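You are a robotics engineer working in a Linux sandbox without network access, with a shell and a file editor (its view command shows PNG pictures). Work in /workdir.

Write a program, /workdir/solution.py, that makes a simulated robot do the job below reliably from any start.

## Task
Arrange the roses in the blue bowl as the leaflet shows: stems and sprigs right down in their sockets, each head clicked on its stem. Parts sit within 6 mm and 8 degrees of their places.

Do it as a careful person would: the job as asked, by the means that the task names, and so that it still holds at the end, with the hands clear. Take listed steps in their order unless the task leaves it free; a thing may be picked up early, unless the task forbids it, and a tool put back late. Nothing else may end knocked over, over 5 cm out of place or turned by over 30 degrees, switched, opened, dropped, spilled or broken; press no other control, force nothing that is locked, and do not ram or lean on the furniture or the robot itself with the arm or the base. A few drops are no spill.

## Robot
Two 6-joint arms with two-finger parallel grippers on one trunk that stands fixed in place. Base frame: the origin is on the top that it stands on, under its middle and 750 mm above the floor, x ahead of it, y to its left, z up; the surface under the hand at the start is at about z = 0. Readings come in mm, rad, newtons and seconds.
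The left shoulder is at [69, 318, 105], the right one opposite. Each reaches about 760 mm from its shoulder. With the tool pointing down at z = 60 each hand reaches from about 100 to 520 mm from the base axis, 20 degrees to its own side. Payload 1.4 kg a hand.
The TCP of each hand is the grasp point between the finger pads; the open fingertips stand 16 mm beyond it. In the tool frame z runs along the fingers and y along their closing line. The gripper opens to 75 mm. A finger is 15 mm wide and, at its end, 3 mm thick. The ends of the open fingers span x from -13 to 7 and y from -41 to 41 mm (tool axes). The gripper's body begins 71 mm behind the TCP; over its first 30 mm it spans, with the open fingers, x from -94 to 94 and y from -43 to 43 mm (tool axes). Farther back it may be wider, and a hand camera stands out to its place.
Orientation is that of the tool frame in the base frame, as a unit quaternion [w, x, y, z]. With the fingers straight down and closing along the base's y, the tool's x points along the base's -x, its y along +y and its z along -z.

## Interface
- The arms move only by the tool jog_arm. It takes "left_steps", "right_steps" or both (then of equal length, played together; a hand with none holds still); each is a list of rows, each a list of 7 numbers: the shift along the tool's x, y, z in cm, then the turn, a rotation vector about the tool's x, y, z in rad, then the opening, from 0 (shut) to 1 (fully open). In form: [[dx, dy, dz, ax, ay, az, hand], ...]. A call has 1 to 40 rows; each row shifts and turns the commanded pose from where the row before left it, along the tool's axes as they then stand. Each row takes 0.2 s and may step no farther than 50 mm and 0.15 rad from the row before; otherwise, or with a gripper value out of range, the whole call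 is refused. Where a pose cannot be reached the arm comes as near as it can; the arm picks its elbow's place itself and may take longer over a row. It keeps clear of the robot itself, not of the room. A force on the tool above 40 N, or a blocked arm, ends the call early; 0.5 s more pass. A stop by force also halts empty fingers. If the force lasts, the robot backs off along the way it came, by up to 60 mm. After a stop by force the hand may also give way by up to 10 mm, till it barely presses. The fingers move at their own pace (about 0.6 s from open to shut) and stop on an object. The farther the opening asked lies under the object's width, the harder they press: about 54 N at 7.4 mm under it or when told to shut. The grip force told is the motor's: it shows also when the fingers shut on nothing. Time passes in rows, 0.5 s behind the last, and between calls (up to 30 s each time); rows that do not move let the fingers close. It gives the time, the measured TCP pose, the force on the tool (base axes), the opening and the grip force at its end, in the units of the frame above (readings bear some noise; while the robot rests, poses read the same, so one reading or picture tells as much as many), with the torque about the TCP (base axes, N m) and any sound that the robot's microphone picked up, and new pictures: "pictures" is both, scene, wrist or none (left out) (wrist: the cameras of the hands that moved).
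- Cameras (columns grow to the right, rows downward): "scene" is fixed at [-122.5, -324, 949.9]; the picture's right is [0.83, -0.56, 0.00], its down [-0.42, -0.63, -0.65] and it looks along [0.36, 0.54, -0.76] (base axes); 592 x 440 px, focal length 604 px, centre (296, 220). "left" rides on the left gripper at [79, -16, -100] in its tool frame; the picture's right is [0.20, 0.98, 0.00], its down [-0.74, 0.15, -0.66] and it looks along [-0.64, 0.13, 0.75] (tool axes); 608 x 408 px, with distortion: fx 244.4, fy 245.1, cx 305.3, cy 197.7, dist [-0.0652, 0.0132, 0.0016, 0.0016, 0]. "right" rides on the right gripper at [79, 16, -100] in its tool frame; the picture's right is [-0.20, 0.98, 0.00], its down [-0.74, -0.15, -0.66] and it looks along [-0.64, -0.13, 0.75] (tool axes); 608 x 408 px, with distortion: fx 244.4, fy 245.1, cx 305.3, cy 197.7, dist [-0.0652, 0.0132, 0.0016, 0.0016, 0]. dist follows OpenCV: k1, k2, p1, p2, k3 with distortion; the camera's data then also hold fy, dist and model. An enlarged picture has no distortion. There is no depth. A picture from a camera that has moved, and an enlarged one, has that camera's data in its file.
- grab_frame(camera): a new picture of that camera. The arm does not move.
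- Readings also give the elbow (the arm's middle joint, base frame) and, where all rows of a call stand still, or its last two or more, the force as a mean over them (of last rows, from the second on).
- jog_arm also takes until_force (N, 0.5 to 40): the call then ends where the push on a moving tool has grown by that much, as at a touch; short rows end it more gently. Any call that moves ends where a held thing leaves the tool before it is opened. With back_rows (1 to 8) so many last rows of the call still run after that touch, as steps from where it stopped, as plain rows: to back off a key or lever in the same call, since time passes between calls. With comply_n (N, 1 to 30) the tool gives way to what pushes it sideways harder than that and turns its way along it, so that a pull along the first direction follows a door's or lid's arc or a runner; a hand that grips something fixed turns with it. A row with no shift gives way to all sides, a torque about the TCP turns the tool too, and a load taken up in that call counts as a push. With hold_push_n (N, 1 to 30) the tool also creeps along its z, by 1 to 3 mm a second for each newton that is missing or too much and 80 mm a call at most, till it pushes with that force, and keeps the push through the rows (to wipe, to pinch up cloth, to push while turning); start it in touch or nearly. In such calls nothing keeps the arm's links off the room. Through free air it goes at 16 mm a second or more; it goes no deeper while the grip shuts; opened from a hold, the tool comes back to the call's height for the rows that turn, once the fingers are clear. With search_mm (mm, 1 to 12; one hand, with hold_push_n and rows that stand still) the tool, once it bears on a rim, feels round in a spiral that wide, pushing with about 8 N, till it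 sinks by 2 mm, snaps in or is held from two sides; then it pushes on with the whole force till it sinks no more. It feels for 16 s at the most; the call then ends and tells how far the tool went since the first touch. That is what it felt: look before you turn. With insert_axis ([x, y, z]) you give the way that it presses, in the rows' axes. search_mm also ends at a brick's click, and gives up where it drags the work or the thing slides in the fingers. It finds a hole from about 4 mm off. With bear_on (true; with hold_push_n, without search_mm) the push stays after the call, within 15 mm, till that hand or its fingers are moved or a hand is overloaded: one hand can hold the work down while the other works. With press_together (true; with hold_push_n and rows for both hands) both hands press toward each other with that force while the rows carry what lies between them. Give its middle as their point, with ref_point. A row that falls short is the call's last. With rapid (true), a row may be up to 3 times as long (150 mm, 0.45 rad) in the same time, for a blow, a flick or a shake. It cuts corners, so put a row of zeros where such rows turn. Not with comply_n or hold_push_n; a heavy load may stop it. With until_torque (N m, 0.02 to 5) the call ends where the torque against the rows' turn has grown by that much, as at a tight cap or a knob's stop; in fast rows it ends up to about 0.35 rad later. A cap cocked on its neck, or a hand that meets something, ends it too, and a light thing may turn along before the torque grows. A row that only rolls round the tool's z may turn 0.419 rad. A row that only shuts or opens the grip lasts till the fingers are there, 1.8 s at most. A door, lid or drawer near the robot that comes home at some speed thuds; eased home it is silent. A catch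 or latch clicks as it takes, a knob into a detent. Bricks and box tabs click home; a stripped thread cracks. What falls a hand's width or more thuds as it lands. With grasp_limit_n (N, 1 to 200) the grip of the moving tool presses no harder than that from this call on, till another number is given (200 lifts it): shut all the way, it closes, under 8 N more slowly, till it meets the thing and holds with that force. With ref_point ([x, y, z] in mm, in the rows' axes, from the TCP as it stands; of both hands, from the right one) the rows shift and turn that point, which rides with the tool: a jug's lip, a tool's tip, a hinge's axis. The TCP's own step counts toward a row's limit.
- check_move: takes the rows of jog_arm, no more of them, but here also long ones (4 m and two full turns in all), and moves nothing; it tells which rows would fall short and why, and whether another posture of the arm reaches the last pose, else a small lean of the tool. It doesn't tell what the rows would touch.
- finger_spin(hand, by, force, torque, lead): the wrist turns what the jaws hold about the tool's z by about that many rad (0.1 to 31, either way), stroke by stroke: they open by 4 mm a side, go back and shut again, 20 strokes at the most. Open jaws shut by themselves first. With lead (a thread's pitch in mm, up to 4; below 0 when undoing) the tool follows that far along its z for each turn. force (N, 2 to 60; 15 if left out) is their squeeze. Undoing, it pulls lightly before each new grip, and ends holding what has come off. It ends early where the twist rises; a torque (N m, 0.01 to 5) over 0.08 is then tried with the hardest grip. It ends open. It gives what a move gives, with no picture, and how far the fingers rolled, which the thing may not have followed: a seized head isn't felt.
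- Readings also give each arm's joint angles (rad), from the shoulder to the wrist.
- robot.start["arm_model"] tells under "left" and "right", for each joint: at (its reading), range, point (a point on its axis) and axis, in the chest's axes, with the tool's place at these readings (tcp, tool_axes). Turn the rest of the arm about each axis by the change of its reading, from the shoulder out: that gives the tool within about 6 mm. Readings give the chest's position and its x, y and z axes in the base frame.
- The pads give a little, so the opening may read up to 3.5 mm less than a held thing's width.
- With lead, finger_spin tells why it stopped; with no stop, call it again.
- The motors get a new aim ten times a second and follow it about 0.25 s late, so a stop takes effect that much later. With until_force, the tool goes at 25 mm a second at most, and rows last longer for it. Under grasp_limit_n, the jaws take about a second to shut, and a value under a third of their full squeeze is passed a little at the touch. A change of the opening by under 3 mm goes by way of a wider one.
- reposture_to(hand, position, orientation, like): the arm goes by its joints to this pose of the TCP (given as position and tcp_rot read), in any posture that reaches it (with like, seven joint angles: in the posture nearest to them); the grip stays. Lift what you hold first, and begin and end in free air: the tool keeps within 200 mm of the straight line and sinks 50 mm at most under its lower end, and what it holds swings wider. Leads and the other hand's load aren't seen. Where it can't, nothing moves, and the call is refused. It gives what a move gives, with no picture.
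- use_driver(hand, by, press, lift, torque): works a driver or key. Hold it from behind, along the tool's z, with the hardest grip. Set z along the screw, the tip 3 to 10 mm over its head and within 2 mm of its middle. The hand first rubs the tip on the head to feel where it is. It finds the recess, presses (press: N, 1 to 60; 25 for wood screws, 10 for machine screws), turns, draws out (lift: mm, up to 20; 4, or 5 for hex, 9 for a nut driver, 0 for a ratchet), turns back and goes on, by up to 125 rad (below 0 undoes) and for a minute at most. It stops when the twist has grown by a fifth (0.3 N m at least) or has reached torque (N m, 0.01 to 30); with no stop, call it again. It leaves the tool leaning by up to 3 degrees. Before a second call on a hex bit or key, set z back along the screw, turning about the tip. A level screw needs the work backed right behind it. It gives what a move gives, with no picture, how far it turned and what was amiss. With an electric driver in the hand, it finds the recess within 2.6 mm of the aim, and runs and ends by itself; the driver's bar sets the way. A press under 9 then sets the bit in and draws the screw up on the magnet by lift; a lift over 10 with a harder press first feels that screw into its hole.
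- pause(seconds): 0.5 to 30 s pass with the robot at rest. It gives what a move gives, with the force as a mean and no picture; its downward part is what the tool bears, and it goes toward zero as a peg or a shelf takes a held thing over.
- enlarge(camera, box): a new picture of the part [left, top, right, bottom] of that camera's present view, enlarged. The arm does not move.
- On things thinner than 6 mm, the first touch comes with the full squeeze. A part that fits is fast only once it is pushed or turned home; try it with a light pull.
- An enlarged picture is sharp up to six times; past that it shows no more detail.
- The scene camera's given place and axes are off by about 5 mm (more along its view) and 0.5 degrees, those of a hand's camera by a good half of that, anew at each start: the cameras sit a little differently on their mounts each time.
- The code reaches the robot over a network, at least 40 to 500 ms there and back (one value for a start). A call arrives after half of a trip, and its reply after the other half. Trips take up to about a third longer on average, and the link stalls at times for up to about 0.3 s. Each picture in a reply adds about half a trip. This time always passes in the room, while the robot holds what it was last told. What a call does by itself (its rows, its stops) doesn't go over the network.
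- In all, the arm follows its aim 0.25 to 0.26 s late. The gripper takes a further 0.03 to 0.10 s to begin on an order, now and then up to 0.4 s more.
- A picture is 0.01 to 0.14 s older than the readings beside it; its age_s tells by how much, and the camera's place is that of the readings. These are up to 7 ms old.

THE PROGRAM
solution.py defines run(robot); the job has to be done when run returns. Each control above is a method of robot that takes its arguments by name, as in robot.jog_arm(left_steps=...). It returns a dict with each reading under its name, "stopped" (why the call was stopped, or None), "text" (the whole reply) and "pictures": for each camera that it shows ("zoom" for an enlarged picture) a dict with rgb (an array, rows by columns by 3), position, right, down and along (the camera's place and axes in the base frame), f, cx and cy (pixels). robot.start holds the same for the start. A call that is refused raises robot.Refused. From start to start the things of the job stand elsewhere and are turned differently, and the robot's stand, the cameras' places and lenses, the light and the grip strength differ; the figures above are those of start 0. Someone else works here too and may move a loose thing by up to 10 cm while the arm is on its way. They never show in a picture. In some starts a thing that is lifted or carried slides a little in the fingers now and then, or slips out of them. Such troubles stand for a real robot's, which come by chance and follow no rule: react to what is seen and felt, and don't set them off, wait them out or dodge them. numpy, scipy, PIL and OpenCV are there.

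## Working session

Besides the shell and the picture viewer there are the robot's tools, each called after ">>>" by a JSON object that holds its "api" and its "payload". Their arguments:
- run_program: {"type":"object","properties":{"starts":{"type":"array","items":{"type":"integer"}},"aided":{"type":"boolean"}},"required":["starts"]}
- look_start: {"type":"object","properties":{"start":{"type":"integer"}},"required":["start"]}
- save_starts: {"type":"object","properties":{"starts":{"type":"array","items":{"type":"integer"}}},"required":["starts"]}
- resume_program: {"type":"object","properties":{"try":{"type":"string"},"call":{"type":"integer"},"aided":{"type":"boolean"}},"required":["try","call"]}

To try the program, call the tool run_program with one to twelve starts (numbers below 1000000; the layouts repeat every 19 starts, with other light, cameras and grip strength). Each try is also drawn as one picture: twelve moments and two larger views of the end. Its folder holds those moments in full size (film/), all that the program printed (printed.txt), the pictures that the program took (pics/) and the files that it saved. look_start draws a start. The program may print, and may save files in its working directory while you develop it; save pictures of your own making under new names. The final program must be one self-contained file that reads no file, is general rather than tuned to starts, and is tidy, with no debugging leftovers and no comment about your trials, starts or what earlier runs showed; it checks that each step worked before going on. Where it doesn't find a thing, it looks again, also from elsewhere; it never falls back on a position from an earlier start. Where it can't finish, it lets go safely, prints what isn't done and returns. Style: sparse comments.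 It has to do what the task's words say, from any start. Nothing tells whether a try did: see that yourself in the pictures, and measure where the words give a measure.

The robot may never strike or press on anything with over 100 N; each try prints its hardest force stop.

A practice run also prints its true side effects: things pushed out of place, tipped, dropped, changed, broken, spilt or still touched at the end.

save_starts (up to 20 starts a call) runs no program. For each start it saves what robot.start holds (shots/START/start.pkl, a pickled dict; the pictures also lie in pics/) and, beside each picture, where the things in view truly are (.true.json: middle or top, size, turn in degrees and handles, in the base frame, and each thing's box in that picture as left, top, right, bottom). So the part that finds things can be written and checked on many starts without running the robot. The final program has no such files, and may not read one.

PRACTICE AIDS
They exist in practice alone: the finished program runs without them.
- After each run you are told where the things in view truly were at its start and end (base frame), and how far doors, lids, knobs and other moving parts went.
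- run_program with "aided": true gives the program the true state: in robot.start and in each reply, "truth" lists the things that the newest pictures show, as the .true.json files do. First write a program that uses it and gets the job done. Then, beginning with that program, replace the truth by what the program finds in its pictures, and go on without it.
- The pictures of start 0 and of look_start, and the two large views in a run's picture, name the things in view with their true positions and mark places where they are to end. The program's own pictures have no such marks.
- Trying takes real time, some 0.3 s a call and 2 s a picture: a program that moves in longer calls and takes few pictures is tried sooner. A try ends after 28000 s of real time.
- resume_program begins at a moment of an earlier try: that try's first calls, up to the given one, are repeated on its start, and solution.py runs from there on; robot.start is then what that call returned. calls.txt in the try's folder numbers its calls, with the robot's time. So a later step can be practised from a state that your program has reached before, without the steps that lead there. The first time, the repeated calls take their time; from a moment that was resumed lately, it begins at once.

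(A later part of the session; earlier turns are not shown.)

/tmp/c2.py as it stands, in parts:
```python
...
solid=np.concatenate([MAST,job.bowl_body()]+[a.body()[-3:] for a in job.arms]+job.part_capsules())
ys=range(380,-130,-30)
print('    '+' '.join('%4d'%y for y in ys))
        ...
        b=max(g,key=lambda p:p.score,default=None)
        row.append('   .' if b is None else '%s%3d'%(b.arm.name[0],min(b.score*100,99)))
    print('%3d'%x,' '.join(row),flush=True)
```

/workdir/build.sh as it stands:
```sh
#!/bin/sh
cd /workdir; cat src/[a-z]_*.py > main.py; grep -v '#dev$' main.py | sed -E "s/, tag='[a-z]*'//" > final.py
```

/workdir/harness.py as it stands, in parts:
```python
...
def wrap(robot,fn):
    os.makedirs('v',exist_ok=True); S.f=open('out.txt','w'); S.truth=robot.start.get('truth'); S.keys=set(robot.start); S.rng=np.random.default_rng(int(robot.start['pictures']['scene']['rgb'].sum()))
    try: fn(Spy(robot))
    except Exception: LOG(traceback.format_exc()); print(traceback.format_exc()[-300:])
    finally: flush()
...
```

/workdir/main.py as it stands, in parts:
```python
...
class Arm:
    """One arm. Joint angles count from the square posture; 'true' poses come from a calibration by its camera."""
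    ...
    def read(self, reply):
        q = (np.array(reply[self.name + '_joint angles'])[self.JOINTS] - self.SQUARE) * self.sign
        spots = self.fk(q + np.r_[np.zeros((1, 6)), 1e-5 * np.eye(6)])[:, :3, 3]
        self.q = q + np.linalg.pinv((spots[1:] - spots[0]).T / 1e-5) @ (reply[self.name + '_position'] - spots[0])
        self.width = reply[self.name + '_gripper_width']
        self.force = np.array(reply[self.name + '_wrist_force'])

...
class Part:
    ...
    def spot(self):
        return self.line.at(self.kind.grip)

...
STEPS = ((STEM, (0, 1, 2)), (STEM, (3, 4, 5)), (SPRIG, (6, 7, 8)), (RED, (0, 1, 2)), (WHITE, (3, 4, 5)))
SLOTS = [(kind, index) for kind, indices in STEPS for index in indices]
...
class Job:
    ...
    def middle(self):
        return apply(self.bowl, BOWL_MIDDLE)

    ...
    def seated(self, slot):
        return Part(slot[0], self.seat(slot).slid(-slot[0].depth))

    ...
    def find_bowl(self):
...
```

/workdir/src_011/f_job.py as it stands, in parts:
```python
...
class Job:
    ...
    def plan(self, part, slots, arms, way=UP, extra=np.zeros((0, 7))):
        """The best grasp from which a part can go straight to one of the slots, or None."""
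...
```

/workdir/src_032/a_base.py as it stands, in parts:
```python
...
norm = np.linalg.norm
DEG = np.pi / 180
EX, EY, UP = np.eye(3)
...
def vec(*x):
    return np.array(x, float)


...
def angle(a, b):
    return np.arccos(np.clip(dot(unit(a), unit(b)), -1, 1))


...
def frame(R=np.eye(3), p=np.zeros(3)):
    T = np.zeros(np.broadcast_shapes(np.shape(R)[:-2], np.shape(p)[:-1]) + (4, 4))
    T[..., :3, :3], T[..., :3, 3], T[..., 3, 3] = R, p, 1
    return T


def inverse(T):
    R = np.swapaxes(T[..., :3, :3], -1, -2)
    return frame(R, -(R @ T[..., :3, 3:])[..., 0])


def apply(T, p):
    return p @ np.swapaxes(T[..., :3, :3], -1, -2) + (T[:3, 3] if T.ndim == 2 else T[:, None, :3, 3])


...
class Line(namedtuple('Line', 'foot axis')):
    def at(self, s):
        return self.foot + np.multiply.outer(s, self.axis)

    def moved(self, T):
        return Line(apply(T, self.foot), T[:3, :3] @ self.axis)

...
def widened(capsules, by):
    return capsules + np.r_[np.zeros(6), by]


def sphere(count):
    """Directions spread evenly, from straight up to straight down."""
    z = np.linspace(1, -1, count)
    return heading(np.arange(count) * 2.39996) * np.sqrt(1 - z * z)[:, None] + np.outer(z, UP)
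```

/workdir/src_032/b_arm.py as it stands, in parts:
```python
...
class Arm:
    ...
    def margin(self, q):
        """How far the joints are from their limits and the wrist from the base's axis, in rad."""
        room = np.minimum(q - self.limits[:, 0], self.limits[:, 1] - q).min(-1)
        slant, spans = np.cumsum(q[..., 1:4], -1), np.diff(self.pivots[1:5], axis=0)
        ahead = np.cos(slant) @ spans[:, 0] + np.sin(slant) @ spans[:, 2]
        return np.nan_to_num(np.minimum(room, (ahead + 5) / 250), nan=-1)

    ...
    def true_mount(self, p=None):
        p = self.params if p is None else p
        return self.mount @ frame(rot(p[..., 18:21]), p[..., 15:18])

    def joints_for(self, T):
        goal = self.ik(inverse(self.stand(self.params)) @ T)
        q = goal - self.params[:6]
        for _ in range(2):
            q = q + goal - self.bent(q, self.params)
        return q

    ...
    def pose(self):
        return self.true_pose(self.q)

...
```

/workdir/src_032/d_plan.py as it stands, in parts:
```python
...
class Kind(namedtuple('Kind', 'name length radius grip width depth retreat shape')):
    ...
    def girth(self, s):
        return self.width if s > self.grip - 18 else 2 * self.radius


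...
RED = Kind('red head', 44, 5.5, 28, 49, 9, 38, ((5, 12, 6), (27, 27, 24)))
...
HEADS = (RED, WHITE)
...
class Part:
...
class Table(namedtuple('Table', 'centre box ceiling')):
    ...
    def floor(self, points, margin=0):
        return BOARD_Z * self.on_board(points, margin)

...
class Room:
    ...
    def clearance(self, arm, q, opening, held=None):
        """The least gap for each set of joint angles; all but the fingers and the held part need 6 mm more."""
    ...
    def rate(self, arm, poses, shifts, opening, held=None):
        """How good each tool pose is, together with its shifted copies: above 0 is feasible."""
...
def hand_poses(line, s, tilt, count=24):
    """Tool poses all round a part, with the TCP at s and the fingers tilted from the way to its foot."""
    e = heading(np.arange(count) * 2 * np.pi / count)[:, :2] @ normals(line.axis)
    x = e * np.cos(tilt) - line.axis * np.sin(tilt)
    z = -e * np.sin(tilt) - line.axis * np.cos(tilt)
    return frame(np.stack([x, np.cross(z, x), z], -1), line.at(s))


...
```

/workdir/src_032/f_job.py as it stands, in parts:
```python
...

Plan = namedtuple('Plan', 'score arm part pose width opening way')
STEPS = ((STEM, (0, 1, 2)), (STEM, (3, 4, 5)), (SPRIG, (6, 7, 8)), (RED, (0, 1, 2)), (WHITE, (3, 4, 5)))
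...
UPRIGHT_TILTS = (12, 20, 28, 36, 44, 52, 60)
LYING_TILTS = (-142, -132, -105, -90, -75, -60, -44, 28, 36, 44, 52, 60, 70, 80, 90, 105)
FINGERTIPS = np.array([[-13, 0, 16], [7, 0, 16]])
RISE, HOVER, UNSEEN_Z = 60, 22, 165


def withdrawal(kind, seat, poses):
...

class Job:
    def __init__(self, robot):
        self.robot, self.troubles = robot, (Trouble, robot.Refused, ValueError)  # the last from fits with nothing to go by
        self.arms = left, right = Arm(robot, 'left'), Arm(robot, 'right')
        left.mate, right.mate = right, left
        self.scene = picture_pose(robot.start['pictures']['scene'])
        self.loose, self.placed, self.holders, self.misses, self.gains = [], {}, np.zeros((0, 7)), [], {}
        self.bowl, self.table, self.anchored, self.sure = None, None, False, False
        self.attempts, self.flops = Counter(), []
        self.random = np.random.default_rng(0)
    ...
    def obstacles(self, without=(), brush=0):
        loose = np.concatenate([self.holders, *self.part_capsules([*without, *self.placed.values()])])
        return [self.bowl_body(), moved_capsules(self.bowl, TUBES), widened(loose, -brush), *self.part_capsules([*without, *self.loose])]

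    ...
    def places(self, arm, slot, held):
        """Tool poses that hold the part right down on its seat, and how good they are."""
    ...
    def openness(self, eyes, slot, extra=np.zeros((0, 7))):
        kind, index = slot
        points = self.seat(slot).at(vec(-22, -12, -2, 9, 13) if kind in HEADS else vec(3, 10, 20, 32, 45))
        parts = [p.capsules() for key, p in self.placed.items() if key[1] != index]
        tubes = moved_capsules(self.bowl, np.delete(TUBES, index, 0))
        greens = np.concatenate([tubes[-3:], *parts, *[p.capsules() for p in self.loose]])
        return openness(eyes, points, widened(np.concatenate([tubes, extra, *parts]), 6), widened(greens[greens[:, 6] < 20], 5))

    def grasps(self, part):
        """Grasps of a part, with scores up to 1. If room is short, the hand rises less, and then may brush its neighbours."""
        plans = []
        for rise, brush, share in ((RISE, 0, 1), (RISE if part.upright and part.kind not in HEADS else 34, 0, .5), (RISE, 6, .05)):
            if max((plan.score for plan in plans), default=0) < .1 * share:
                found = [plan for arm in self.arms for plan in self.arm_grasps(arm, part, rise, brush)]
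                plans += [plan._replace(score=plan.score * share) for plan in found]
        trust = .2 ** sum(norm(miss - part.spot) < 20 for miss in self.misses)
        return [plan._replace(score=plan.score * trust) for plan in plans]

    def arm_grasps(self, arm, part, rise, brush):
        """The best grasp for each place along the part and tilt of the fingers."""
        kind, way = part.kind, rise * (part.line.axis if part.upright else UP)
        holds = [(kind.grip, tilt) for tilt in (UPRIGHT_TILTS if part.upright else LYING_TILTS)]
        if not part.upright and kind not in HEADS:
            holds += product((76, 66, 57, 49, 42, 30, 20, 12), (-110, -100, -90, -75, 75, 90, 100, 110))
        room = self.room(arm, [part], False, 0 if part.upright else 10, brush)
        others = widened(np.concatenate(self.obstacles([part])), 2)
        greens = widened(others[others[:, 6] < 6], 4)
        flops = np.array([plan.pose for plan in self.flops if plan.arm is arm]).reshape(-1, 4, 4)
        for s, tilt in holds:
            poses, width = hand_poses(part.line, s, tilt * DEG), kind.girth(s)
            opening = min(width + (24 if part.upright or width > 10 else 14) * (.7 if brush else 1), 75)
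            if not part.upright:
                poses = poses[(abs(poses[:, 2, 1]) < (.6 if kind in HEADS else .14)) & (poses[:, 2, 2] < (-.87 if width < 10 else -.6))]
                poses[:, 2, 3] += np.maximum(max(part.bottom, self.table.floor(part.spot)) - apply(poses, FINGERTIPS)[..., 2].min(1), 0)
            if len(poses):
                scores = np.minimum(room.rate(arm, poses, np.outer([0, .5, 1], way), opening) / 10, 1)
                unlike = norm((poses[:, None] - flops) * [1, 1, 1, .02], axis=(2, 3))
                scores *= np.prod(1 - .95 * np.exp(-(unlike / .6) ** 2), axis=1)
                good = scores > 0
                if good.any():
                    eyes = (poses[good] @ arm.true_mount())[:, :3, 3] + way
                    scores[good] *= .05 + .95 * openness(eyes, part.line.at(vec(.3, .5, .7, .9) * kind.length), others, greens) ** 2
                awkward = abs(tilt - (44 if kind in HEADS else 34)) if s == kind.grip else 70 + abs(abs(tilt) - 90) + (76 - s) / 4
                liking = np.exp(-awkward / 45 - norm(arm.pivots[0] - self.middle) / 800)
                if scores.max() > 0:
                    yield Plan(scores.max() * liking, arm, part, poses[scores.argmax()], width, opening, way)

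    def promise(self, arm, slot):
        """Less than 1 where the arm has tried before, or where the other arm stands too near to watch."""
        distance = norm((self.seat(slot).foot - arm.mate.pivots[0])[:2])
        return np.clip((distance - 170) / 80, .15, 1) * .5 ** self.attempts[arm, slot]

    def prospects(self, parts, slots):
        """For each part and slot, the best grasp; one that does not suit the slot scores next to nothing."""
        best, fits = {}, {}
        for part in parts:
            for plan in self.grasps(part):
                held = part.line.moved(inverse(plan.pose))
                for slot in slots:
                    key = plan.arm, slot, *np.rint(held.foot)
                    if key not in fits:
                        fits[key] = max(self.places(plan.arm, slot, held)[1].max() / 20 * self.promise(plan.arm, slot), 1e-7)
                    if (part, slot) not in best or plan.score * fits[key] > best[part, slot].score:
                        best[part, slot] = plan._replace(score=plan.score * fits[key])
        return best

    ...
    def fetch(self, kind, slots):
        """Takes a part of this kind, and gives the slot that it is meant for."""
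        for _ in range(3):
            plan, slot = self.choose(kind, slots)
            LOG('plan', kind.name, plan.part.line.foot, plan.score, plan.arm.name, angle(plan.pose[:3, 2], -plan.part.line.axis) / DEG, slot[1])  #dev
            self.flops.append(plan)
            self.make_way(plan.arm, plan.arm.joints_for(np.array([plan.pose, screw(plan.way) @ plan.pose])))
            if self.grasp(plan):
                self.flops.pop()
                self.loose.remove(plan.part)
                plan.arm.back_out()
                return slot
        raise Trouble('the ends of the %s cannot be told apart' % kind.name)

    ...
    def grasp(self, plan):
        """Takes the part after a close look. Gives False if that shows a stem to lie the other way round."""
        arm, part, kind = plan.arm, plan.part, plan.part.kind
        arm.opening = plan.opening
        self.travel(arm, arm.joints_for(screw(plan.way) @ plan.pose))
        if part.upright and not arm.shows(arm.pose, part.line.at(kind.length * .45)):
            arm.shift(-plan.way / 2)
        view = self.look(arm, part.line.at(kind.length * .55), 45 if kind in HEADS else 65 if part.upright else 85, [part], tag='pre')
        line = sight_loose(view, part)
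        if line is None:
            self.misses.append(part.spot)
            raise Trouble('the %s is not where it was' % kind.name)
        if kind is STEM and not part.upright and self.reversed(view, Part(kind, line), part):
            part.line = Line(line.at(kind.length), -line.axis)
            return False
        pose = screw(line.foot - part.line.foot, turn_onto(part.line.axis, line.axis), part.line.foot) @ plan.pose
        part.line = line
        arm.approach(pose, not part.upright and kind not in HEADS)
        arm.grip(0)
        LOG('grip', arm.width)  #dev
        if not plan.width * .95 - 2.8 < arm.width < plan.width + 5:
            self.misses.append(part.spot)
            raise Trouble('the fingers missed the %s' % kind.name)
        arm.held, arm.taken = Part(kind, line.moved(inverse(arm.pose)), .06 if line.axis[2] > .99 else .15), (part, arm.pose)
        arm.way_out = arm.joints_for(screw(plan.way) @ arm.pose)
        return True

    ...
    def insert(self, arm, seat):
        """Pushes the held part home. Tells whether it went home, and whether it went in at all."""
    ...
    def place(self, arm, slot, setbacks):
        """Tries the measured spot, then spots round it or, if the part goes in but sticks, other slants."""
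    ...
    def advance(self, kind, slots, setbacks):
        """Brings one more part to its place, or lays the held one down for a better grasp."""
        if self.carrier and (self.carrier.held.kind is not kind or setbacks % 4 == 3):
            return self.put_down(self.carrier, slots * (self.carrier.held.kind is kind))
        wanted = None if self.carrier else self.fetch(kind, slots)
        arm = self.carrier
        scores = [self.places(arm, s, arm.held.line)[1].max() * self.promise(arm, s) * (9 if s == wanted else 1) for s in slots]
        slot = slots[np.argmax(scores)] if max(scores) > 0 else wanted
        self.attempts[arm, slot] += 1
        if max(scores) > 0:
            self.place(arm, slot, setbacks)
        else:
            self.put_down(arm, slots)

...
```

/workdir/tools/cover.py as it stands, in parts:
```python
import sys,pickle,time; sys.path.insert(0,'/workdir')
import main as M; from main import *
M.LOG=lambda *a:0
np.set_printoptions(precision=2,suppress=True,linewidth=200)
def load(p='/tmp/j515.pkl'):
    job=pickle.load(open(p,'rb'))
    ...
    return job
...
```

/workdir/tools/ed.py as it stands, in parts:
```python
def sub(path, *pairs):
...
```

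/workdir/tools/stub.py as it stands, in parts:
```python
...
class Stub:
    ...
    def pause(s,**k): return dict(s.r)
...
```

View /tmp/mv.png

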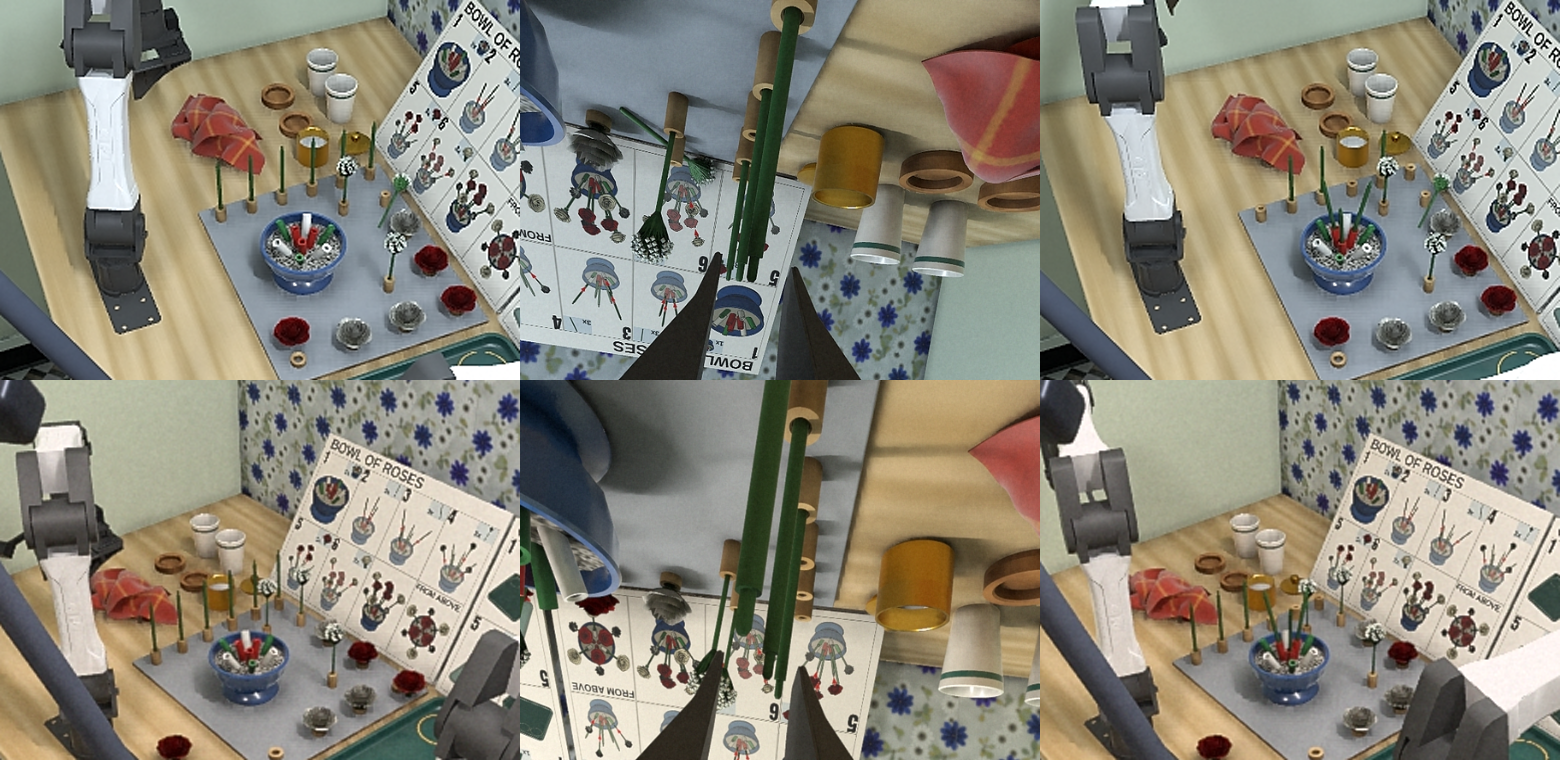

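```bash
cd /workdir; for r in 029_start329 017_start103 017_start104 018_start111 015_start48 015_start63 013_start28 013_start29 013_start39; do echo "== $r"; f=runs/$r/out.txt; [ -f $f ] || { cat runs/$r/printed.txt | head -3; continue; }; n=$(grep -n "not where it was" $f | head -1 | cut -d: -f1); head -$n $f | grep -E " plan " | tail -1 | cut -c1-130; tail -n +$n $f | grep -E "TROUBLE| stock " | head -2 | cut -c1-260; done
```

```text
== 029_start329
[358 610s cpu58] plan red head [81.61 92.23  2.25] 0.76 left 44.00 1
[363 625s cpu58] TROUBLE the red head is not where it was
[440 756s cpu83] stock 5 red [458 187   8]; red [110  27   5][ 0.56 -0.63  0.53]; whi [291 105   8]; whi [374 104   9]; whi [457 268   9]
== 017_start103
[146 208s cpu38] plan stem [297.04 354.66   8.  ] 0.17 left 52.00 5
[150 215s cpu38] TROUBLE the stem is not where it was
[205 282s cpu57] stock 12 ste [351 355   8]; ste [454 353   8]; ste [297 354   8]; spr [432 290   8]; spr [424 117   8]; spr [468 240  10][0.72 0.68 0.14]; red [254  80   9]; red [500 129   9]; red [501  45   9]; whi [333  46   9]; whi [415  45  11]; whi [499 
== 017_start104
[144 204s cpu39] plan stem [248.11 357.85   8.  ] 0.21 left 44.00 5
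[148 212s cpu40] TROUBLE the stem is not where it was
[204 283s cpu59] stock 12 ste [299 360   8]; ste [247 358   8]; spr [448 292   8]; spr [381 296   8]; ste [196 360   8]; spr [375 123   8]; red [ 92 123   2]; red [460 122  10]; red [450  52   9]; whi [285  51  10]; whi [366  52  11]; whi [448 218  11]
== 018_start111
[371 549s cpu69] plan red head [501.58 111.39   9.39] 0.52 left 36.00 1
[376 560s cpu69] TROUBLE the red head is not where it was
[432 635s cpu89] stock 4 red [477 117   8]; whi [324  95  13]; whi [410  52  11]; whi [492 219   9]
== 015_start48
[151 237s cpu47] plan stem [447.37 351.59   8.  ] 0.17 left 52.00 5
[157 255s cpu48] TROUBLE the stem is not where it was
[210 322s cpu73] stock 14 spr [418 114   8]; spr [422 286   8]; ste [449 352   8]; ste [287 348   8]; ste [342 350   8]; spr [495 282   8]; spr [512 -37  -3][-0.96  0.23  0.18]; red [145  82   2]; red [491 125   9]; red [492  42   9]; whi [324  41  11]; whi [4
== 015_start63
[396 624s cpu82] plan red head [54.56 73.96  1.97] 0.38 left 44.00 1
[401 638s cpu83] TROUBLE the red head is not where it was
[459 737s cpu105] stock 5 red [107  -6   5][-0.45  0.71  0.54]; whi [263  88  10]; whi [345  89  10]; whi [-1 -4 14][ 0.85 -0.09  0.52]; whi [427 254  10]
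== 013_start28
[755 1383s cpu105] plan sprig [236.69 156.62  71.68] 0.01 right 28.00 8
[758 1396s cpu105] TROUBLE the sprig is not where it was
[834 1529s cpu124] stock 1 spr [255 135  73]
== 013_start29
[272 415s cpu36] plan sprig [490.64 291.5    8.  ] 0.14 left 60.00 6
[275 424s cpu37] TROUBLE the sprig is not where it was
[331 510s cpu53] stock 11 spr [492 291   8]; spr [423 299   8]; spr [415 123   8]; red [144  92   2]; red [491  53   9]; red [490 136   9]; red [311 466   1]; whi [405  53  13]; whi [323  52  11]; whi [487 218  10]; whi [511  10  12][ 0.78 -0.33  0.53]
== 013_start39
[248 427s cpu35] plan sprig [425.04 162.68   8.  ] 0.03 left 60.00 6
[251 432s cpu35] TROUBLE the sprig is not where it was
[307 524s cpu52] stock 10 spr [430 336   8]; spr [423 162   8]; spr [501 333   8]; red [157 140   2]; red [498  91   9]; red [498 175   9]; red [332 498  -6]; whi [331  92  10]; whi [413  92  10]; whi [482 272  10]
```

```bash
cd /workdir; cat > /tmp/c3.py <<'EOF'
import sys; sys.path.insert(0,'/workdir/tools')
from cover import *
job=load(); job.loose=[p for p in job.loose if p.kind is not RED]
pts=[(150,350),(150,320),(150,290),(150,260),(150,230),(130,210),(180,320),(180,290),(180,260),(210,260),(235,290),(235,220),(60,170),(30,170)]
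for x,y in pts[int(sys.argv[1])::2]:
  out=[]
  for z,op in ((20,64),(38,25)):
   for arm in job.arms:
    room=job.room(arm,[],False,10,0); best=(-99,)
    D=sphere(500); D=D[D[:,2]>.35]
    poses=np.concatenate([hand_poses(Line(vec(x,y,z),d),0,0,24) for d in D])
    poses=poses[abs(poses[:,2,1])<.45]
    poses[:,2,3]+=np.maximum(job.table.floor(vec(x,y,0))-apply(poses,FINGERTIPS)[...,2].min(1),0)
    for name,way in (('up',34*UP),('back',-40*poses[:,:3,2])):
        q=np.array([arm.joints_for(frame(p=u*way)@poses) for u in (0,.5,1)]); m=arm.margin(q).min(0); ok=m>.03
        if ok.any():
            c=np.min([room.clearance(arm,j[ok],op) for j in q],0); k=c.argmax(); P=poses[ok][k]
            best=max(best,(c[k],name,m[ok][k],np.degrees(np.arccos(-P[2,2])),P[2,1],(c>0).sum()))
    out.append('%s z%d '%(arm.name[0],z)+('%.0f %s m%.2f t%.0f y%.1f n%d'%best if len(best)>1 else '-'))
  print((x,y),' | '.join(out),flush=True)
EOF
python3 /tmp/c3.py 0 > /tmp/o0 & python3 /tmp/c3.py 1 > /tmp/o1; wait; cat /tmp/o0 /tmp/o1
```

```text
(150, 350) l z20 4 up m0.28 t17 y-0.3 n13 | r z20 -19 back m0.45 t57 y0.4 n0 | l z38 18 up m0.18 t19 y0.3 n60 | r z38 -7 back m0.07 t53 y0.0 n0
(150, 290) l z20 0 back m0.23 t32 y-0.0 n1 | r z20 -7 up m0.05 t31 y0.4 n0 | l z38 8 back m0.09 t42 y-0.3 n17 | r z38 3 up m0.45 t47 y0.4 n3
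(150, 230) l z20 7 back m0.33 t14 y0.2 n25 | r z20 4 back m0.39 t20 y0.3 n9 | l z38 23 back m0.11 t33 y0.4 n108 | r z38 21 back m0.93 t37 y0.4 n96
(180, 320) l z20 9 up m0.42 t5 y-0.1 n21 | r z20 -4 up m0.20 t44 y0.2 n0 | l z38 23 up m0.31 t13 y-0.1 n84 | r z38 8 up m0.43 t51 y0.0 n5
(180, 260) l z20 8 up m0.39 t14 y0.1 n12 | r z20 1 back m1.00 t51 y0.0 n5 | l z38 23 up m0.25 t20 y-0.0 n88 | r z38 11 back m1.00 t52 y0.0 n28
(235, 290) l z20 1 back m0.36 t23 y0.1 n1 | r z20 -8 back m0.70 t56 y-0.4 n0 | l z38 9 back m0.44 t31 y-0.4 n41 | r z38 7 back m0.67 t56 y-0.4 n3
(60, 170) l z20 6 back m0.30 t16 y-0.0 n2 | r z20 -2 back m0.81 t59 y0.4 n0 | l z38 3 back m0.28 t7 y0.0 n9 | r z38 -6 back m0.06 t26 y-0.3 n0
(150, 320) l z20 4 back m0.27 t15 y0.2 n2 | r z20 -20 back m0.05 t40 y0.4 n0 | l z38 12 back m0.19 t15 y0.2 n24 | r z38 -2 up m0.05 t47 y0.4 n0
(150, 260) l z20 1 back m0.23 t27 y0.4 n2 | r z20 -1 back m0.88 t53 y0.4 n0 | l z38 17 back m0.13 t29 y-0.2 n35 | r z38 13 back m1.15 t60 y0.4 n31
(130, 210) l z20 10 up m0.34 t7 y0.1 n33 | r z20 7 up m0.40 t14 y0.2 n11 | l z38 15 back m0.14 t25 y0.4 n106 | r z38 13 back m0.49 t25 y0.4 n39
(180, 290) l z20 7 up m0.40 t13 y-0.2 n9 | r z20 -0 up m0.54 t44 y0.2 n0 | l z38 19 up m0.25 t17 y0.0 n68 | r z38 6 back m0.91 t54 y0.0 n6
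(210, 260) l z20 8 back m0.36 t33 y0.1 n19 | r z20 2 back m0.78 t40 y-0.4 n2 | l z38 21 up m0.39 t23 y0.2 n96 | r z38 13 back m0.99 t51 y-0.4 n21
(235, 220) l z20 3 up m0.47 t38 y-0.0 n4 | r z20 2 back m0.96 t50 y-0.2 n2 | l z38 15 back m0.42 t21 y0.3 n77 | r z38 12 back m0.44 t23 y-0.4 n35
(30, 170) l z20 3 back m0.28 t26 y0.1 n1 | r z20 -3 up m0.88 t33 y0.0 n0 | l z38 4 up m0.24 t26 y-0.4 n8 | r z38 -3 back m0.07 t16 y-0.3 n0
```

```bash
cd /workdir; cat > /tmp/e3.py <<'EOF'
import sys; sys.path.insert(0,'/workdir/tools')
from ed import sub
sub('src/f_job.py',
"Plan = namedtuple('Plan', 'score arm part pose width opening way')",
"Plan = namedtuple('Plan', 'score arm part pose width opening way rough', defaults=[False])",
'''        trust = .2 ** sum(''','''        if part.kind in HEADS and max((plan.score for plan in plans), default=0) < ROUGH_SCORE:
            plans += [plan for arm in self.arms for plan in self.rough_grasps(arm, part)]
        trust = .2 ** sum(''',
"RISE, HOVER, UNSEEN_Z = 60, 22, 165\n","RISE, HOVER, UNSEEN_Z = 60, 22, 165\nROUGH_SCORE, ROUGH_DOUBT = .001, .5\n",
('    def arm_grasps(self','    def promise('),
'''    def rate_grasps(self, arm, part, room, poses, way, opening):
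        """Scores up to 1 by the room round the hand and its view of the part, and less near grasps that have failed."""
        scores = np.minimum(room.rate(arm, poses, [0 * way, way / 2, way], opening) / 10, 1)
        flops = np.array([plan.pose for plan in self.flops if plan.arm is arm]).reshape(-1, 4, 4)
        unlike = norm((poses[:, None] - flops) * [1, 1, 1, .02], axis=(2, 3))
        scores *= np.prod(1 - .95 * np.exp(-(unlike / .6) ** 2), axis=1)
        good = scores > 0
        if good.any():
            others = widened(np.concatenate(self.obstacles([part])), 2)
            eyes, points = (poses @ arm.true_mount())[:, :3, 3] + way, part.line.at(vec(.3, .5, .7, .9) * part.kind.length)
            scores[good] *= .05 + .95 * openness(eyes[good], points, others, widened(others[others[:, 6] < 6], 4)) ** 2
        return scores

    def arm_grasps(self, arm, part, rise, brush):
        """The best grasp for each place along the part and tilt of the fingers."""
        kind, way = part.kind, rise * (part.line.axis if part.upright else UP)
        holds = [(kind.grip, tilt) for tilt in (UPRIGHT_TILTS if part.upright else LYING_TILTS)]
        if not part.upright and kind not in HEADS:
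            holds += product((76, 66, 57, 49, 42, 30, 20, 12), (-110, -100, -90, -75, 75, 90, 100, 110))
        room = self.room(arm, [part], False, 0 if part.upright else 10, brush)
        for s, tilt in holds:
            poses, width = hand_poses(part.line, s, tilt * DEG), kind.girth(s)
            opening = min(width + (24 if part.upright or width > 10 else 14) * (.7 if brush else 1), 75)
            if not part.upright:
                poses = poses[(abs(poses[:, 2, 1]) < (.6 if kind in HEADS else .14)) & (poses[:, 2, 2] < (-.87 if width < 10 else -.6))]
                poses = lifted(poses, max(part.bottom, self.table.floor(part.spot)))
            if len(poses):
                scores = self.rate_grasps(arm, part, room, poses, way, opening)
                awkward = abs(tilt - (44 if kind in HEADS else 34)) if s == kind.grip else 70 + abs(abs(tilt) - 90) + (76 - s) / 4
                liking = np.exp(-awkward / 45 - norm(arm.pivots[0] - self.middle) / 800)
                if scores.max() > 0:
                    yield Plan(scores.max() * liking, arm, part, poses[scores.argmax()], width, opening, way)

    def rough_grasps(self, arm, part):
        """Grasps of a head in a tight spot, from any side or by its upturned neck. They only serve to lay it down elsewhere."""
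        s = -3 if part.line.axis[2] < -.75 else part.kind.grip
        width, room = part.kind.girth(s), self.room(arm, [part], False, 10)
        poses = np.concatenate([hand_poses(Line(part.line.at(s), back), 0, 0) for back in sphere(700)[:140]])
        poses = poses[abs(poses[:, 2, 1]) < .35]
        for height, share in ((0, 1), (12, .3)) if s > 0 else ((0, 1),):
            poses = lifted(poses, self.table.floor(part.spot) + height)
            ways = -40 * poses[:, :3, 2]
            scores = self.rate_grasps(arm, part, room, poses, ways, width + 15) * poses[:, 2, 2] ** 2
            k = scores.argmax()
            if scores[k] > 0:
                yield Plan(scores[k] * share * ROUGH_SCORE, arm, part, poses[k], width, width + 15, ways[k], True)

''',
'''class Job:
''','''def lifted(poses, level):
    """The poses, raised as far as it takes to keep the fingertips above this level."""
    return frame(p=np.outer(np.maximum(level - apply(poses, FINGERTIPS)[..., 2].min(1), 0), UP)) @ poses


class Job:
''',
'''                    key = plan.arm, slot, *np.rint(held.foot)
                    if key not in fits:
                        fits[key] = max(self.places(plan.arm, slot, held)[1].max() / 20 * self.promise(plan.arm, slot), 1e-7)
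''','''                    key = plan.arm, plan.rough, slot, *np.rint(held.foot)
                    if key not in fits:
                        fit = 0 if plan.rough else self.places(plan.arm, slot, held)[1].max() / 20
                        fits[key] = max(fit * self.promise(plan.arm, slot), 1e-7)
''',
'''        if not plan.width * .95 - 2.8 < arm.width < plan.width + 5:
''','''        if not plan.width * (.6 if plan.rough else .95) - 2.8 < arm.width < plan.width + (10 if plan.rough else 5):
''',
'''        arm.held, arm.taken = Part(kind, line.moved(inverse(arm.pose)), .06 if line.axis[2] > .99 else .15), (part, arm.pose)
''','''        doubt = ROUGH_DOUBT if plan.rough else .06 if line.axis[2] > .99 else .15
        arm.held, arm.taken = Part(kind, line.moved(inverse(arm.pose)), doubt), (part, arm.pose)
''',
'''        if max(scores) > 0:
            self.place(''','''        if max(scores) > 0 and arm.held.doubt < ROUGH_DOUBT:
            self.place(''',
"angle(plan.pose[:3, 2], -plan.part.line.axis) / DEG, slot[1])  #dev","angle(plan.pose[:3, 2], -plan.part.line.axis) / DEG, slot[1]); LOG('  rough', plan.score * 1e10, plan.pose[:3, 3], plan.pose[:3, 2]) if plan.rough else 0  #dev")
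EOF
python3 /tmp/e3.py && ./build.sh && sed -i "s/'%s%3d'%(b.arm.name\[0\],min(b.score\*100,99))/'%s%3d'%((b.arm.name[0].upper(),b.score*1e5) if b.rough else (b.arm.name[0],min(b.score*100,99)))/; s/range(380,-130,-30)/range(380,100,-30)/" /tmp/c2.py; (python3 /tmp/c2.py 1 > /tmp/cov_up.txt; python3 /tmp/c2.py .53 > /tmp/cov_s2.txt) & (python3 /tmp/c2.py -1 > /tmp/cov_down.txt; python3 /tmp/c2.py -.27 > /tmp/cov_side.txt); wait; cat /tmp/cov_up.txt /tmp/cov_down.txt /tmp/cov_side.txt /tmp/cov_s2.txt
```

```text
     380  350  320  290  260  230  200  170  140  110
240 l 41 l 60 L 48 L 23    . L 42 L 73 l 60 l 65 l 72
210 l 20 l 22 l  6 l  2 L 81 l 33 l 60 l 72 l 72 l 72
180 l 28 l 18 l  1 L 89 L 96 l 25 l 70 l 70 l 72 l 72
150 l  4 L 50 L 70 L 19 L 12 l  1 r 29 l 60 l 71 l 72
120    #    #    #    #    #    #    # r 46 l 50 l 72
 90    #    #    #    #    #    #    # r 21 l 50 l 72
 60    #    #    #    #    #    #    # L 30 l 42 l 72
 30    #    #    #    #    #    #    # r  2 r 32 l 72
  0    #    #    #    #    #    #    # l 30 l 50 l 72
     380  350  320  290  260  230  200  170  140  110
240 l  0 l  0 L 87 L 58 L  8 L 51 R 88 l  0 l  1 l  1
210 l  0 l  0 L 97 L 97 L 94 r  0 l  0 l  1 l  1 l  1
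180 l  0 L100 L100 L 99 L100 l  0 l  0 l  0 l  1 l  1
150 L100 L100 L 95 L 54 L 95 L100 r  0 r  0 l  1 l  1
120 L 47    .    #    #    . L 39 L 89 r  0 r  0 l  1
 90    #    #    #    #    #    #    # r  0 r  0 l  1
 60    #    #    #    #    #    #    # L 25 r  0 l  1
 30    #    #    #    #    #    #    # L 30 r  0 l  0
  0 L 45    .    #    #    . L 38 L 71 L100 r  0 l  1
     380  350  320  290  260  230  200  170  140  110
240 L 49 l  0 L 36 L 40    . L 16 L 51 l  2 l  0 r  7
210 L 81 l  9 l  1 L 71 L 79 L 97 r  2 l  2 l 11 l  2
180 L 94 L 97 l  4 l  0 L 92 L 97 l  2 l  0 l 14 r  7
150 L 98 L 44 L 37 L 26 L  7 L 66 l  2 l  3 l 25 l  3
120    #    #    #    #    #    # L100 L100 l 28 l 18
 90    #    #    #    #    #    #    # L 94 l  0 l 11
 60    #    #    #    #    #    #    # L 36 L100 L100
 30    #    #    #    #    #    #    # L 22 L 97 l  0
  0    #    #    #    #    #    # L 58 L 97 r  0 l  4
     380  350  320  290  260  230  200  170  140  110
240 L 42 L 41 l 13 L 43    . L 16 l  1 l  4 l 29 l 10
210 L 81 L 97 l 34 L 72 L 64 l  7 r 11 l 18 l 72 l 72
180 l  0 l  2 l 30 L 48 L 73 r  9 r  7 l 16 l 30 l 72
150 L 92 L 35 L 35 L 19 L  7 l  2 l 20 l 21 l 50 l 72
120 L 41    .    #    #    . L 50 l  3 l 72 r  9 r 26
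 90    #    #    #    #    #    #    # l  2 l  5 l 60
 60    #    #    #    #    #    #    # l 15 l 15 r 13
 30    #    #    #    #    #    #    # L 16 l 14 l 72
  0 L 37    .    #    #    . L 17 L 59 l  4 l  5 l 18
```

```bash
cd /workdir; cat > sol_res2.py <<'EOF'
import sys, pickle
sys.path.insert(0,'/workdir')
import harness, main
from main import *
START=515; DROPS=[]
def run(robot):
    st=pickle.load(open('/workdir/shots/%d/start.pkl'%START,'rb'))
    class R:
        start=st; Refused=robot.Refused
        def __getattr__(s,n): return getattr(robot,n)
    def go(r):
        job=main.Job(r); reply=r.pause(seconds=.5)
        for a in job.arms: a.read(reply); a.aim=a.q
        job.find_bowl()
        for slot in SLOTS[:12]:
            if slot[0] is not RED or job.seated(slot).spot[1]>job.middle[1]-15: job.placed[slot]=job.seated(slot)
        f=main.Arm.follow; n=[2]
        def follow(self,way):
            n[0]-=1
            return True if n[0]>=0 else f(self,way)
        job.find_bowl=lambda: job.__dict__.pop('find_bowl')
        main.Arm.follow=follow; main.Job=lambda r:job
        main.STEPS=main.STEPS[:4]
        main.run(r)
    harness.wrap(R(), go)
EOF
cp sol_res2.py solution.py
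```

```text
(no output)
```

>>> {"api": "resume_program", "payload": {"try": "032_start515", "call": 416}}

```text
start 515: the program ran to its end; ended at 880 s after 59 calls; force stops 0; side effects: none; picture: runs/034_start515/film.png
truly, at the start (base frame, mm): rose stem middle [242.0, 411.0, 69.0], turned -90.0 degrees; rose stem middle [294.0, 411.0, 69.0], turned -90.0 degrees; green sprig middle [497.0, 342.0, 68.0], turned -90.0 degrees; rose stem middle [346.0, 411.0, 69.0], turned -90.0 degrees; rose stem middle [398.0, 411.0, 69.0], turned -90.0 degrees; green sprig middle [427.0, 349.0, 68.0], turned -90.0 degrees; rose stem middle [450.0, 411.0, 69.0], turned -90.0 degrees; rose stem middle [502.0, 411.0, 69.0], turned -90.0 degrees; green sprig middle [422.0, 176.0, 68.0], turned -90.0 degrees; red rose head middle [134.0, 196.0, 22.0], turned -25.0 degrees; white rose head middle [330.0, 104.0, 30.0], turned -50.0 degrees; red rose head middle [497.0, 82.0, 30.0], turned -176.0 degrees; white rose head middle [413.0, 104.0, 30.0], turned 30.0 degrees; red rose head middle [496.0, 187.0, 30.0], turned 70.0 degrees; white rose head middle [496.0, 270.0, 30.0], turned 110.0 degrees; red cloth napkin middle [305.0, 608.0, 20.0], its own corners [[343.0, 595.0, 1.0], [339.0, 493.0, 1.0], [367.0, 550.0, 24.0], [301.0, 714.0, 1.0]], 20% lying open
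truly, at the end (base frame, mm): rose stem middle [348.0, 204.0, 120.0], turned -117.0 degrees; rose stem middle [305.0, 278.0, 128.0], turned -98.0 degrees; green sprig middle [380.0, 256.0, 120.0], turned -74.0 degrees; rose stem middle [257.0, 255.0, 120.0], turned -108.0 degrees; rose stem middle [342.0, 256.0, 128.0], turned -60.0 degrees; green sprig middle [286.0, 310.0, 120.0], turned -47.0 degrees; rose stem middle [348.0, 308.0, 120.0], turned -41.0 degrees; rose stem middle [305.0, 234.0, 128.0], turned -120.0 degrees; green sprig middle [286.0, 202.0, 120.0], turned -172.0 degrees; red rose head middle [150.0, 290.0, 22.0], turned -7.0 degrees; white rose head middle [330.0, 104.0, 30.0], turned -50.0 degrees; red rose head middle [360.0, 257.0, 199.0], turned -76.0 degrees; white rose head middle [413.0, 104.0, 30.0], turned 30.0 degrees; red rose head middle [297.0, 294.0, 199.0], turned -177.0 degrees; white rose head middle [496.0, 270.0, 30.0], turned 110.0 degrees; red cloth napkin middle [305.0, 608.0, 20.0], its own corners [[343.0, 595.0, 1.0], [339.0, 493.0, 1.0], [367.0, 550.0, 24.0], [301.0, 714.0, 1.0]], 20% lying open
 try: fn(Spy(robot))
         ~~^^^^^^^^^^^^
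  File "solution.py", line 24, in go
    main.run(r)
    ~~~~~~~~^^^
  File "/workdir/main.py", line 2079, in run
    except job.troubles as trouble:
        print(trouble)
TypeError: catching classes that do not inherit from BaseException is not allowed
```

```bash
cd /workdir; grep -E "stock|Error" runs/034_start515/out.txt | cut -c1-250; sed -i "s/        main.run(r)/        Job.advance=harness._advance\n        main.run(r)/" sol_res2.py; cp sol_res2.py solution.py
```

```text
[59 879s cpu38] stock 6 spr [362 278  96][-0.4  -0.73  0.55]; spr [157 315  -2]; red [160 285  43][ 0.  0. -1.]; whi [338  98  11]; whi [420  98  11]; whi [502 264  10]
_pickle.PicklingError: Can't pickle <class 'main.Job'>: it's not the same object as main.Job
TypeError: catching classes that do not inherit from BaseException is not allowed
TypeError: catching classes that do not inherit from BaseException is not allowed
```

>>> {"api": "resume_program", "payload": {"try": "032_start515", "call": 416}}

```text
start 515: the program ran to its end; ended at 2583 s after 794 calls; force stops 0; side effects: none; picture: runs/035_start515/film.png
truly, at the start (base frame, mm): rose stem middle [242.0, 411.0, 69.0], turned -90.0 degrees; rose stem middle [294.0, 411.0, 69.0], turned -90.0 degrees; green sprig middle [497.0, 342.0, 68.0], turned -90.0 degrees; rose stem middle [346.0, 411.0, 69.0], turned -90.0 degrees; rose stem middle [398.0, 411.0, 69.0], turned -90.0 degrees; green sprig middle [427.0, 349.0, 68.0], turned -90.0 degrees; rose stem middle [450.0, 411.0, 69.0], turned -90.0 degrees; rose stem middle [502.0, 411.0, 69.0], turned -90.0 degrees; green sprig middle [422.0, 176.0, 68.0], turned -90.0 degrees; red rose head middle [134.0, 196.0, 22.0], turned -25.0 degrees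; white rose head middle [330.0, 104.0, 30.0], turned -50.0 degrees; red rose head middle [497.0, 82.0, 30.0], turned -176.0 degrees; white rose head middle [413.0, 104.0, 30.0], turned 30.0 degrees; red rose head middle [496.0, 187.0, 30.0], turned 70.0 degrees; white rose head middle [496.0, 270.0, 30.0], turned 110.0 degrees; red cloth napkin middle [305.0, 608.0, 20.0], its own corners [[343.0, 595.0, 1.0], [339.0, 493.0, 1.0], [367.0, 550.0, 24.0], [301.0, 714.0, 1.0]], 20% lying open
truly, at the end (base frame, mm): rose stem middle [348.0, 204.0, 120.0], turned -117.0 degrees; rose stem middle [305.0, 278.0, 128.0], turned -98.0 degrees; green sprig middle [380.0, 256.0, 120.0], turned -73.0 degrees; rose stem middle [257.0, 255.0, 120.0], turned -109.0 degrees; rose stem middle [342.0, 256.0, 128.0], turned -60.0 degrees; green sprig middle [286.0, 310.0, 120.0], turned -47.0 degrees; rose stem middle [348.0, 308.0, 120.0], turned -41.0 degrees; rose stem middle [304.0, 235.0, 128.0], turned -118.0 degrees; green sprig middle [286.0, 202.0, 120.0], turned -171.0 degrees; red rose head middle [294.0, 221.0, 199.0], turned 127.0 degrees; white rose head middle [330.0, 104.0, 30.0], turned -50.0 degrees; red rose head middle [360.0, 257.0, 199.0], turned -76.0 degrees; white rose head middle [413.0, 104.0, 30.0], turned 30.0 degrees; red rose head middle [297.0, 294.0, 199.0], turned -177.0 degrees; white rose head middle [496.0, 270.0, 30.0], turned 110.0 degrees; red cloth napkin middle [305.0, 608.0, 20.0], its own corners [[343.0, 595.0, 1.0], [339.0, 493.0, 1.0], [367.0, 550.0, 24.0], [301.0, 714.0, 1.0]], 20% lying open
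the sprig is not where it was
no stem is within reach
no free way for the left arm
the fingers missed the stem
the sprig is not where it was
Not done: a white head for a white socket
Not done: a white head for a white socket
Not done: a white head for a white socket
```

```bash
cd /workdir; f=$(ls -d runs/*_start515 | tail -1)/out.txt; echo $f; grep -v -E "option|stands| head red| head white|route " $f | cut -c1-200 | head -70
```

```text
runs/035_start515/out.txt
[3 776s cpu1] bowl [314.58 252.93  85.  ] -0.34
[8 783s cpu2] bowl [314.61 252.9   85.  ] -0.25
[11 789s cpu3] fix left 45 True 7.36
[15 794s cpu4] fix left 18 True 7.47
[19 801s cpu5] fix left 9 True 4.50
[23 810s cpu6] fix left 9 True 3.29
[35 838s cpu9] fix right 45 True 4.50
[39 847s cpu10] fix right 18 True 4.83
[57 879s cpu13] anchor [11.72 -4.71 -0.  ] [326.31 248.22  85.  ] [array([-1.27, -3.15,  3.61]), array([ 0.22,  3.68, -2.77])]
[59 879s cpu20] rod 0.65 0.15 sprig [352.04 296.57   8.  ] [0. 0. 1.]
[59 879s cpu20] rod 0.54 0.37 sprig [352.7  307.26   8.  ] [0. 0. 1.]
[59 879s cpu20] rod 0.46 0.30 sprig [156.05 277.41   8.  ] [0. 0. 1.]
[59 879s cpu20] rod 0.45 0.09 sprig [413.22 351.73   8.  ] [0. 0. 1.]
[59 879s cpu20] rod 0.45 0.13 sprig [356.01 265.65   8.  ] [0. 0. 1.]
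[59 879s cpu20] rod 0.44 0.19 sprig [413.86 358.19   8.  ] [0. 0. 1.]
[59 879s cpu20] rod 0.59 0.45 sprig [384.48 330.24  10.61] [0.59 0.79 0.12]
[59 879s cpu21] rod 0.59 0.40 sprig [454.41 433.05  10.25] [-0.52 -0.84  0.13]
[59 879s cpu21] rod 0.56 0.37 sprig [454.42 432.86  10.19] [-0.52 -0.84  0.13]
[59 879s cpu22] rod 0.85 0.69 sprig [157.9  318.35  -3.57] [-0.02 -0.66  0.75]
[59 879s cpu23] rod 0.78 0.85 sprig [330.35 216.93 143.59] [ 0.33  0.71 -0.63]
[59 879s cpu32] stock 6 spr [158 318  -4]; spr [330 217 144][ 0.33  0.71 -0.63]; red [160 283  43][ 0.  0. -1.]; whi [338  97  11]; whi [421  96  11]; whi [503 261   9]
[59 879s cpu34] plan sprig [157.9  318.35  -3.57] 0.00 left 28.00 7
[64 916s cpu34] TROUBLE the sprig is not where it was
[73 935s cpu36] bowl [326.31 248.2   85.  ] -0.32
[129 1046s cpu54] rod 0.68 0.12 stem [352.51 296.01   8.  ] [0. 0. 1.]
[129 1046s cpu54] rod 0.61 0.16 stem [354.95 258.91   8.  ] [0. 0. 1.]
[129 1046s cpu54] rod 0.60 0.22 stem [351.03 306.02   8.  ] [0. 0. 1.]
[129 1046s cpu54] rod 0.52 0.18 stem [155.82 274.95   8.  ] [0. 0. 1.]
[129 1046s cpu54] rod 0.46 0.13 stem [354.23 257.04   8.  ] [0. 0. 1.]
[129 1046s cpu54] rod 0.44 0.23 stem [351.19 305.96   8.  ] [0. 0. 1.]
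[129 1046s cpu55] rod 0.77 0.53 stem [160.66 307.58  -1.6 ] [-0.08 -0.5   0.86]
[129 1046s cpu55] rod 0.73 0.64 stem [348.01 304.37  67.11] [ 0.16 -0.06  0.99]
[129 1046s cpu56] rod 0.70 0.63 stem [332.35 205.93 161.85] [ 0.3   0.74 -0.61]
[129 1046s cpu62] stock 6 ste [348 304  67]; ste [332 206 162][ 0.3   0.74 -0.61]; red [160 282  44][ 0.  0. -1.]; whi [337  97  11]; whi [419  96  11]; whi [501 261  10]
[129 1046s cpu63] TROUBLE no stem is within reach
[134 1069s cpu63] bowl [326.31 248.2   85.  ] -0.32
[189 1186s cpu86] stock 4 red [160 282  44][ 0.  0. -1.]; whi [337  97  12]; whi [420  96  12]; whi [502 261  11]
[189 1186s cpu87] plan red head [159.98 282.34  43.73] 0.00 left 165.59 2
[189 1186s cpu87]   rough 0.77 [159.98 282.34  46.73] [-0.07 -0.24 -0.97]
[190 1186s cpu87] check left left hand would fall short: row 19 (row 19: the arm would meet the robot's body; short by 5.0 mm and 0.035 rad; no clear posture reaches the last pose from here; it does w
[191 1186s cpu87] check left left hand would fall short: row 33 (row 33: the arm would meet the robot's body; short by 4.0 mm and 0.035 rad; no clear posture reaches the last pose from here; it does w
[191 1186s cpu87] TROUBLE no free way for the left arm
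[196 1206s cpu88] bowl [326.31 248.2   85.  ] -0.32
[252 1320s cpu107] rod 0.49 0.07 stem [353.74 257.19   8.  ] [0. 0. 1.]
[252 1320s cpu107] rod 0.49 0.25 stem [156.06 276.92   8.  ] [0. 0. 1.]
[252 1320s cpu107] rod 0.44 0.23 stem [425.89 384.96   8.  ] [0. 0. 1.]
[252 1320s cpu108] rod 0.44 0.20 stem [341.82 293.97   8.  ] [0. 0. 1.]
[252 1320s cpu108] rod 0.41 0.17 stem [406.82 348.52   8.  ] [0. 0. 1.]
[252 1320s cpu108] rod 0.41 0.08 stem [354.53 258.92   8.  ] [0. 0. 1.]
[252 1320s cpu108] rod 0.60 0.58 stem [401.56 354.07  11.  ] [0.59 0.81 0.  ]
[252 1320s cpu109] rod 0.59 0.58 stem [457.8  440.59  11.  ] [-0.53 -0.85  0.  ]
[252 1320s cpu109] rod 0.76 0.60 stem [163.66 310.25  -3.23] [-0.1  -0.58  0.81]
[252 1320s cpu110] rod 0.74 0.93 stem [289.05 269.53  78.06] [-0.36 -0.48  0.8 ]
[252 1320s cpu110] rod 0.72 0.73 stem [322.83 219.83 145.3 ] [ 0.48  0.59 -0.65]
[252 1320s cpu120] stock 6 ste [289 270  78]; ste [323 220 145][ 0.48  0.59 -0.65]; red [161 284  42][ 0.  0. -1.]; whi [420  97  10]; whi [337  97  10]; whi [501 260  11]
[252 1320s cpu121] plan stem [289.05 269.53  78.06] 0.09 right 36.00 5
[255 1349s cpu121] sight [-1.72 -0.27 -0.96]
[258 1354s cpu121] grip 0.00
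[258 1354s cpu121] TROUBLE the fingers missed the stem
[267 1369s cpu122] bowl [326.31 248.2   85.  ] -0.32
[290 1415s cpu128] fix left 9 False 14.88
[335 1506s cpu136] fix right 9 True 3.60
[340 1514s cpu155] stock 4 red [159 283  44][ 0.  0. -1.]; whi [420  96  12]; whi [338  97  11]; whi [502 260  10]
[340 1514s cpu156] plan red head [159.02 282.88  43.51] 0.00 left 159.10 2
[340 1514s cpu156]   rough 0.52 [159.02 282.88  46.51] [-0.08  0.35 -0.93]
[345 1551s cpu157] sight 0.97 [-4.28  0.96  0.  ]
[350 1561s cpu157] grip 9.80
[351 1563s cpu175] put down Line(foot=array([182.87, 114.1 ,  31.29]), axis=array([-0.25, -0.93, -0.27])) 0.00 10
[369 1618s cpu177] bowl [326.31 248.2   85.  ] -0.33
[393 1669s cpu185] fix left 9 False 6.39
```

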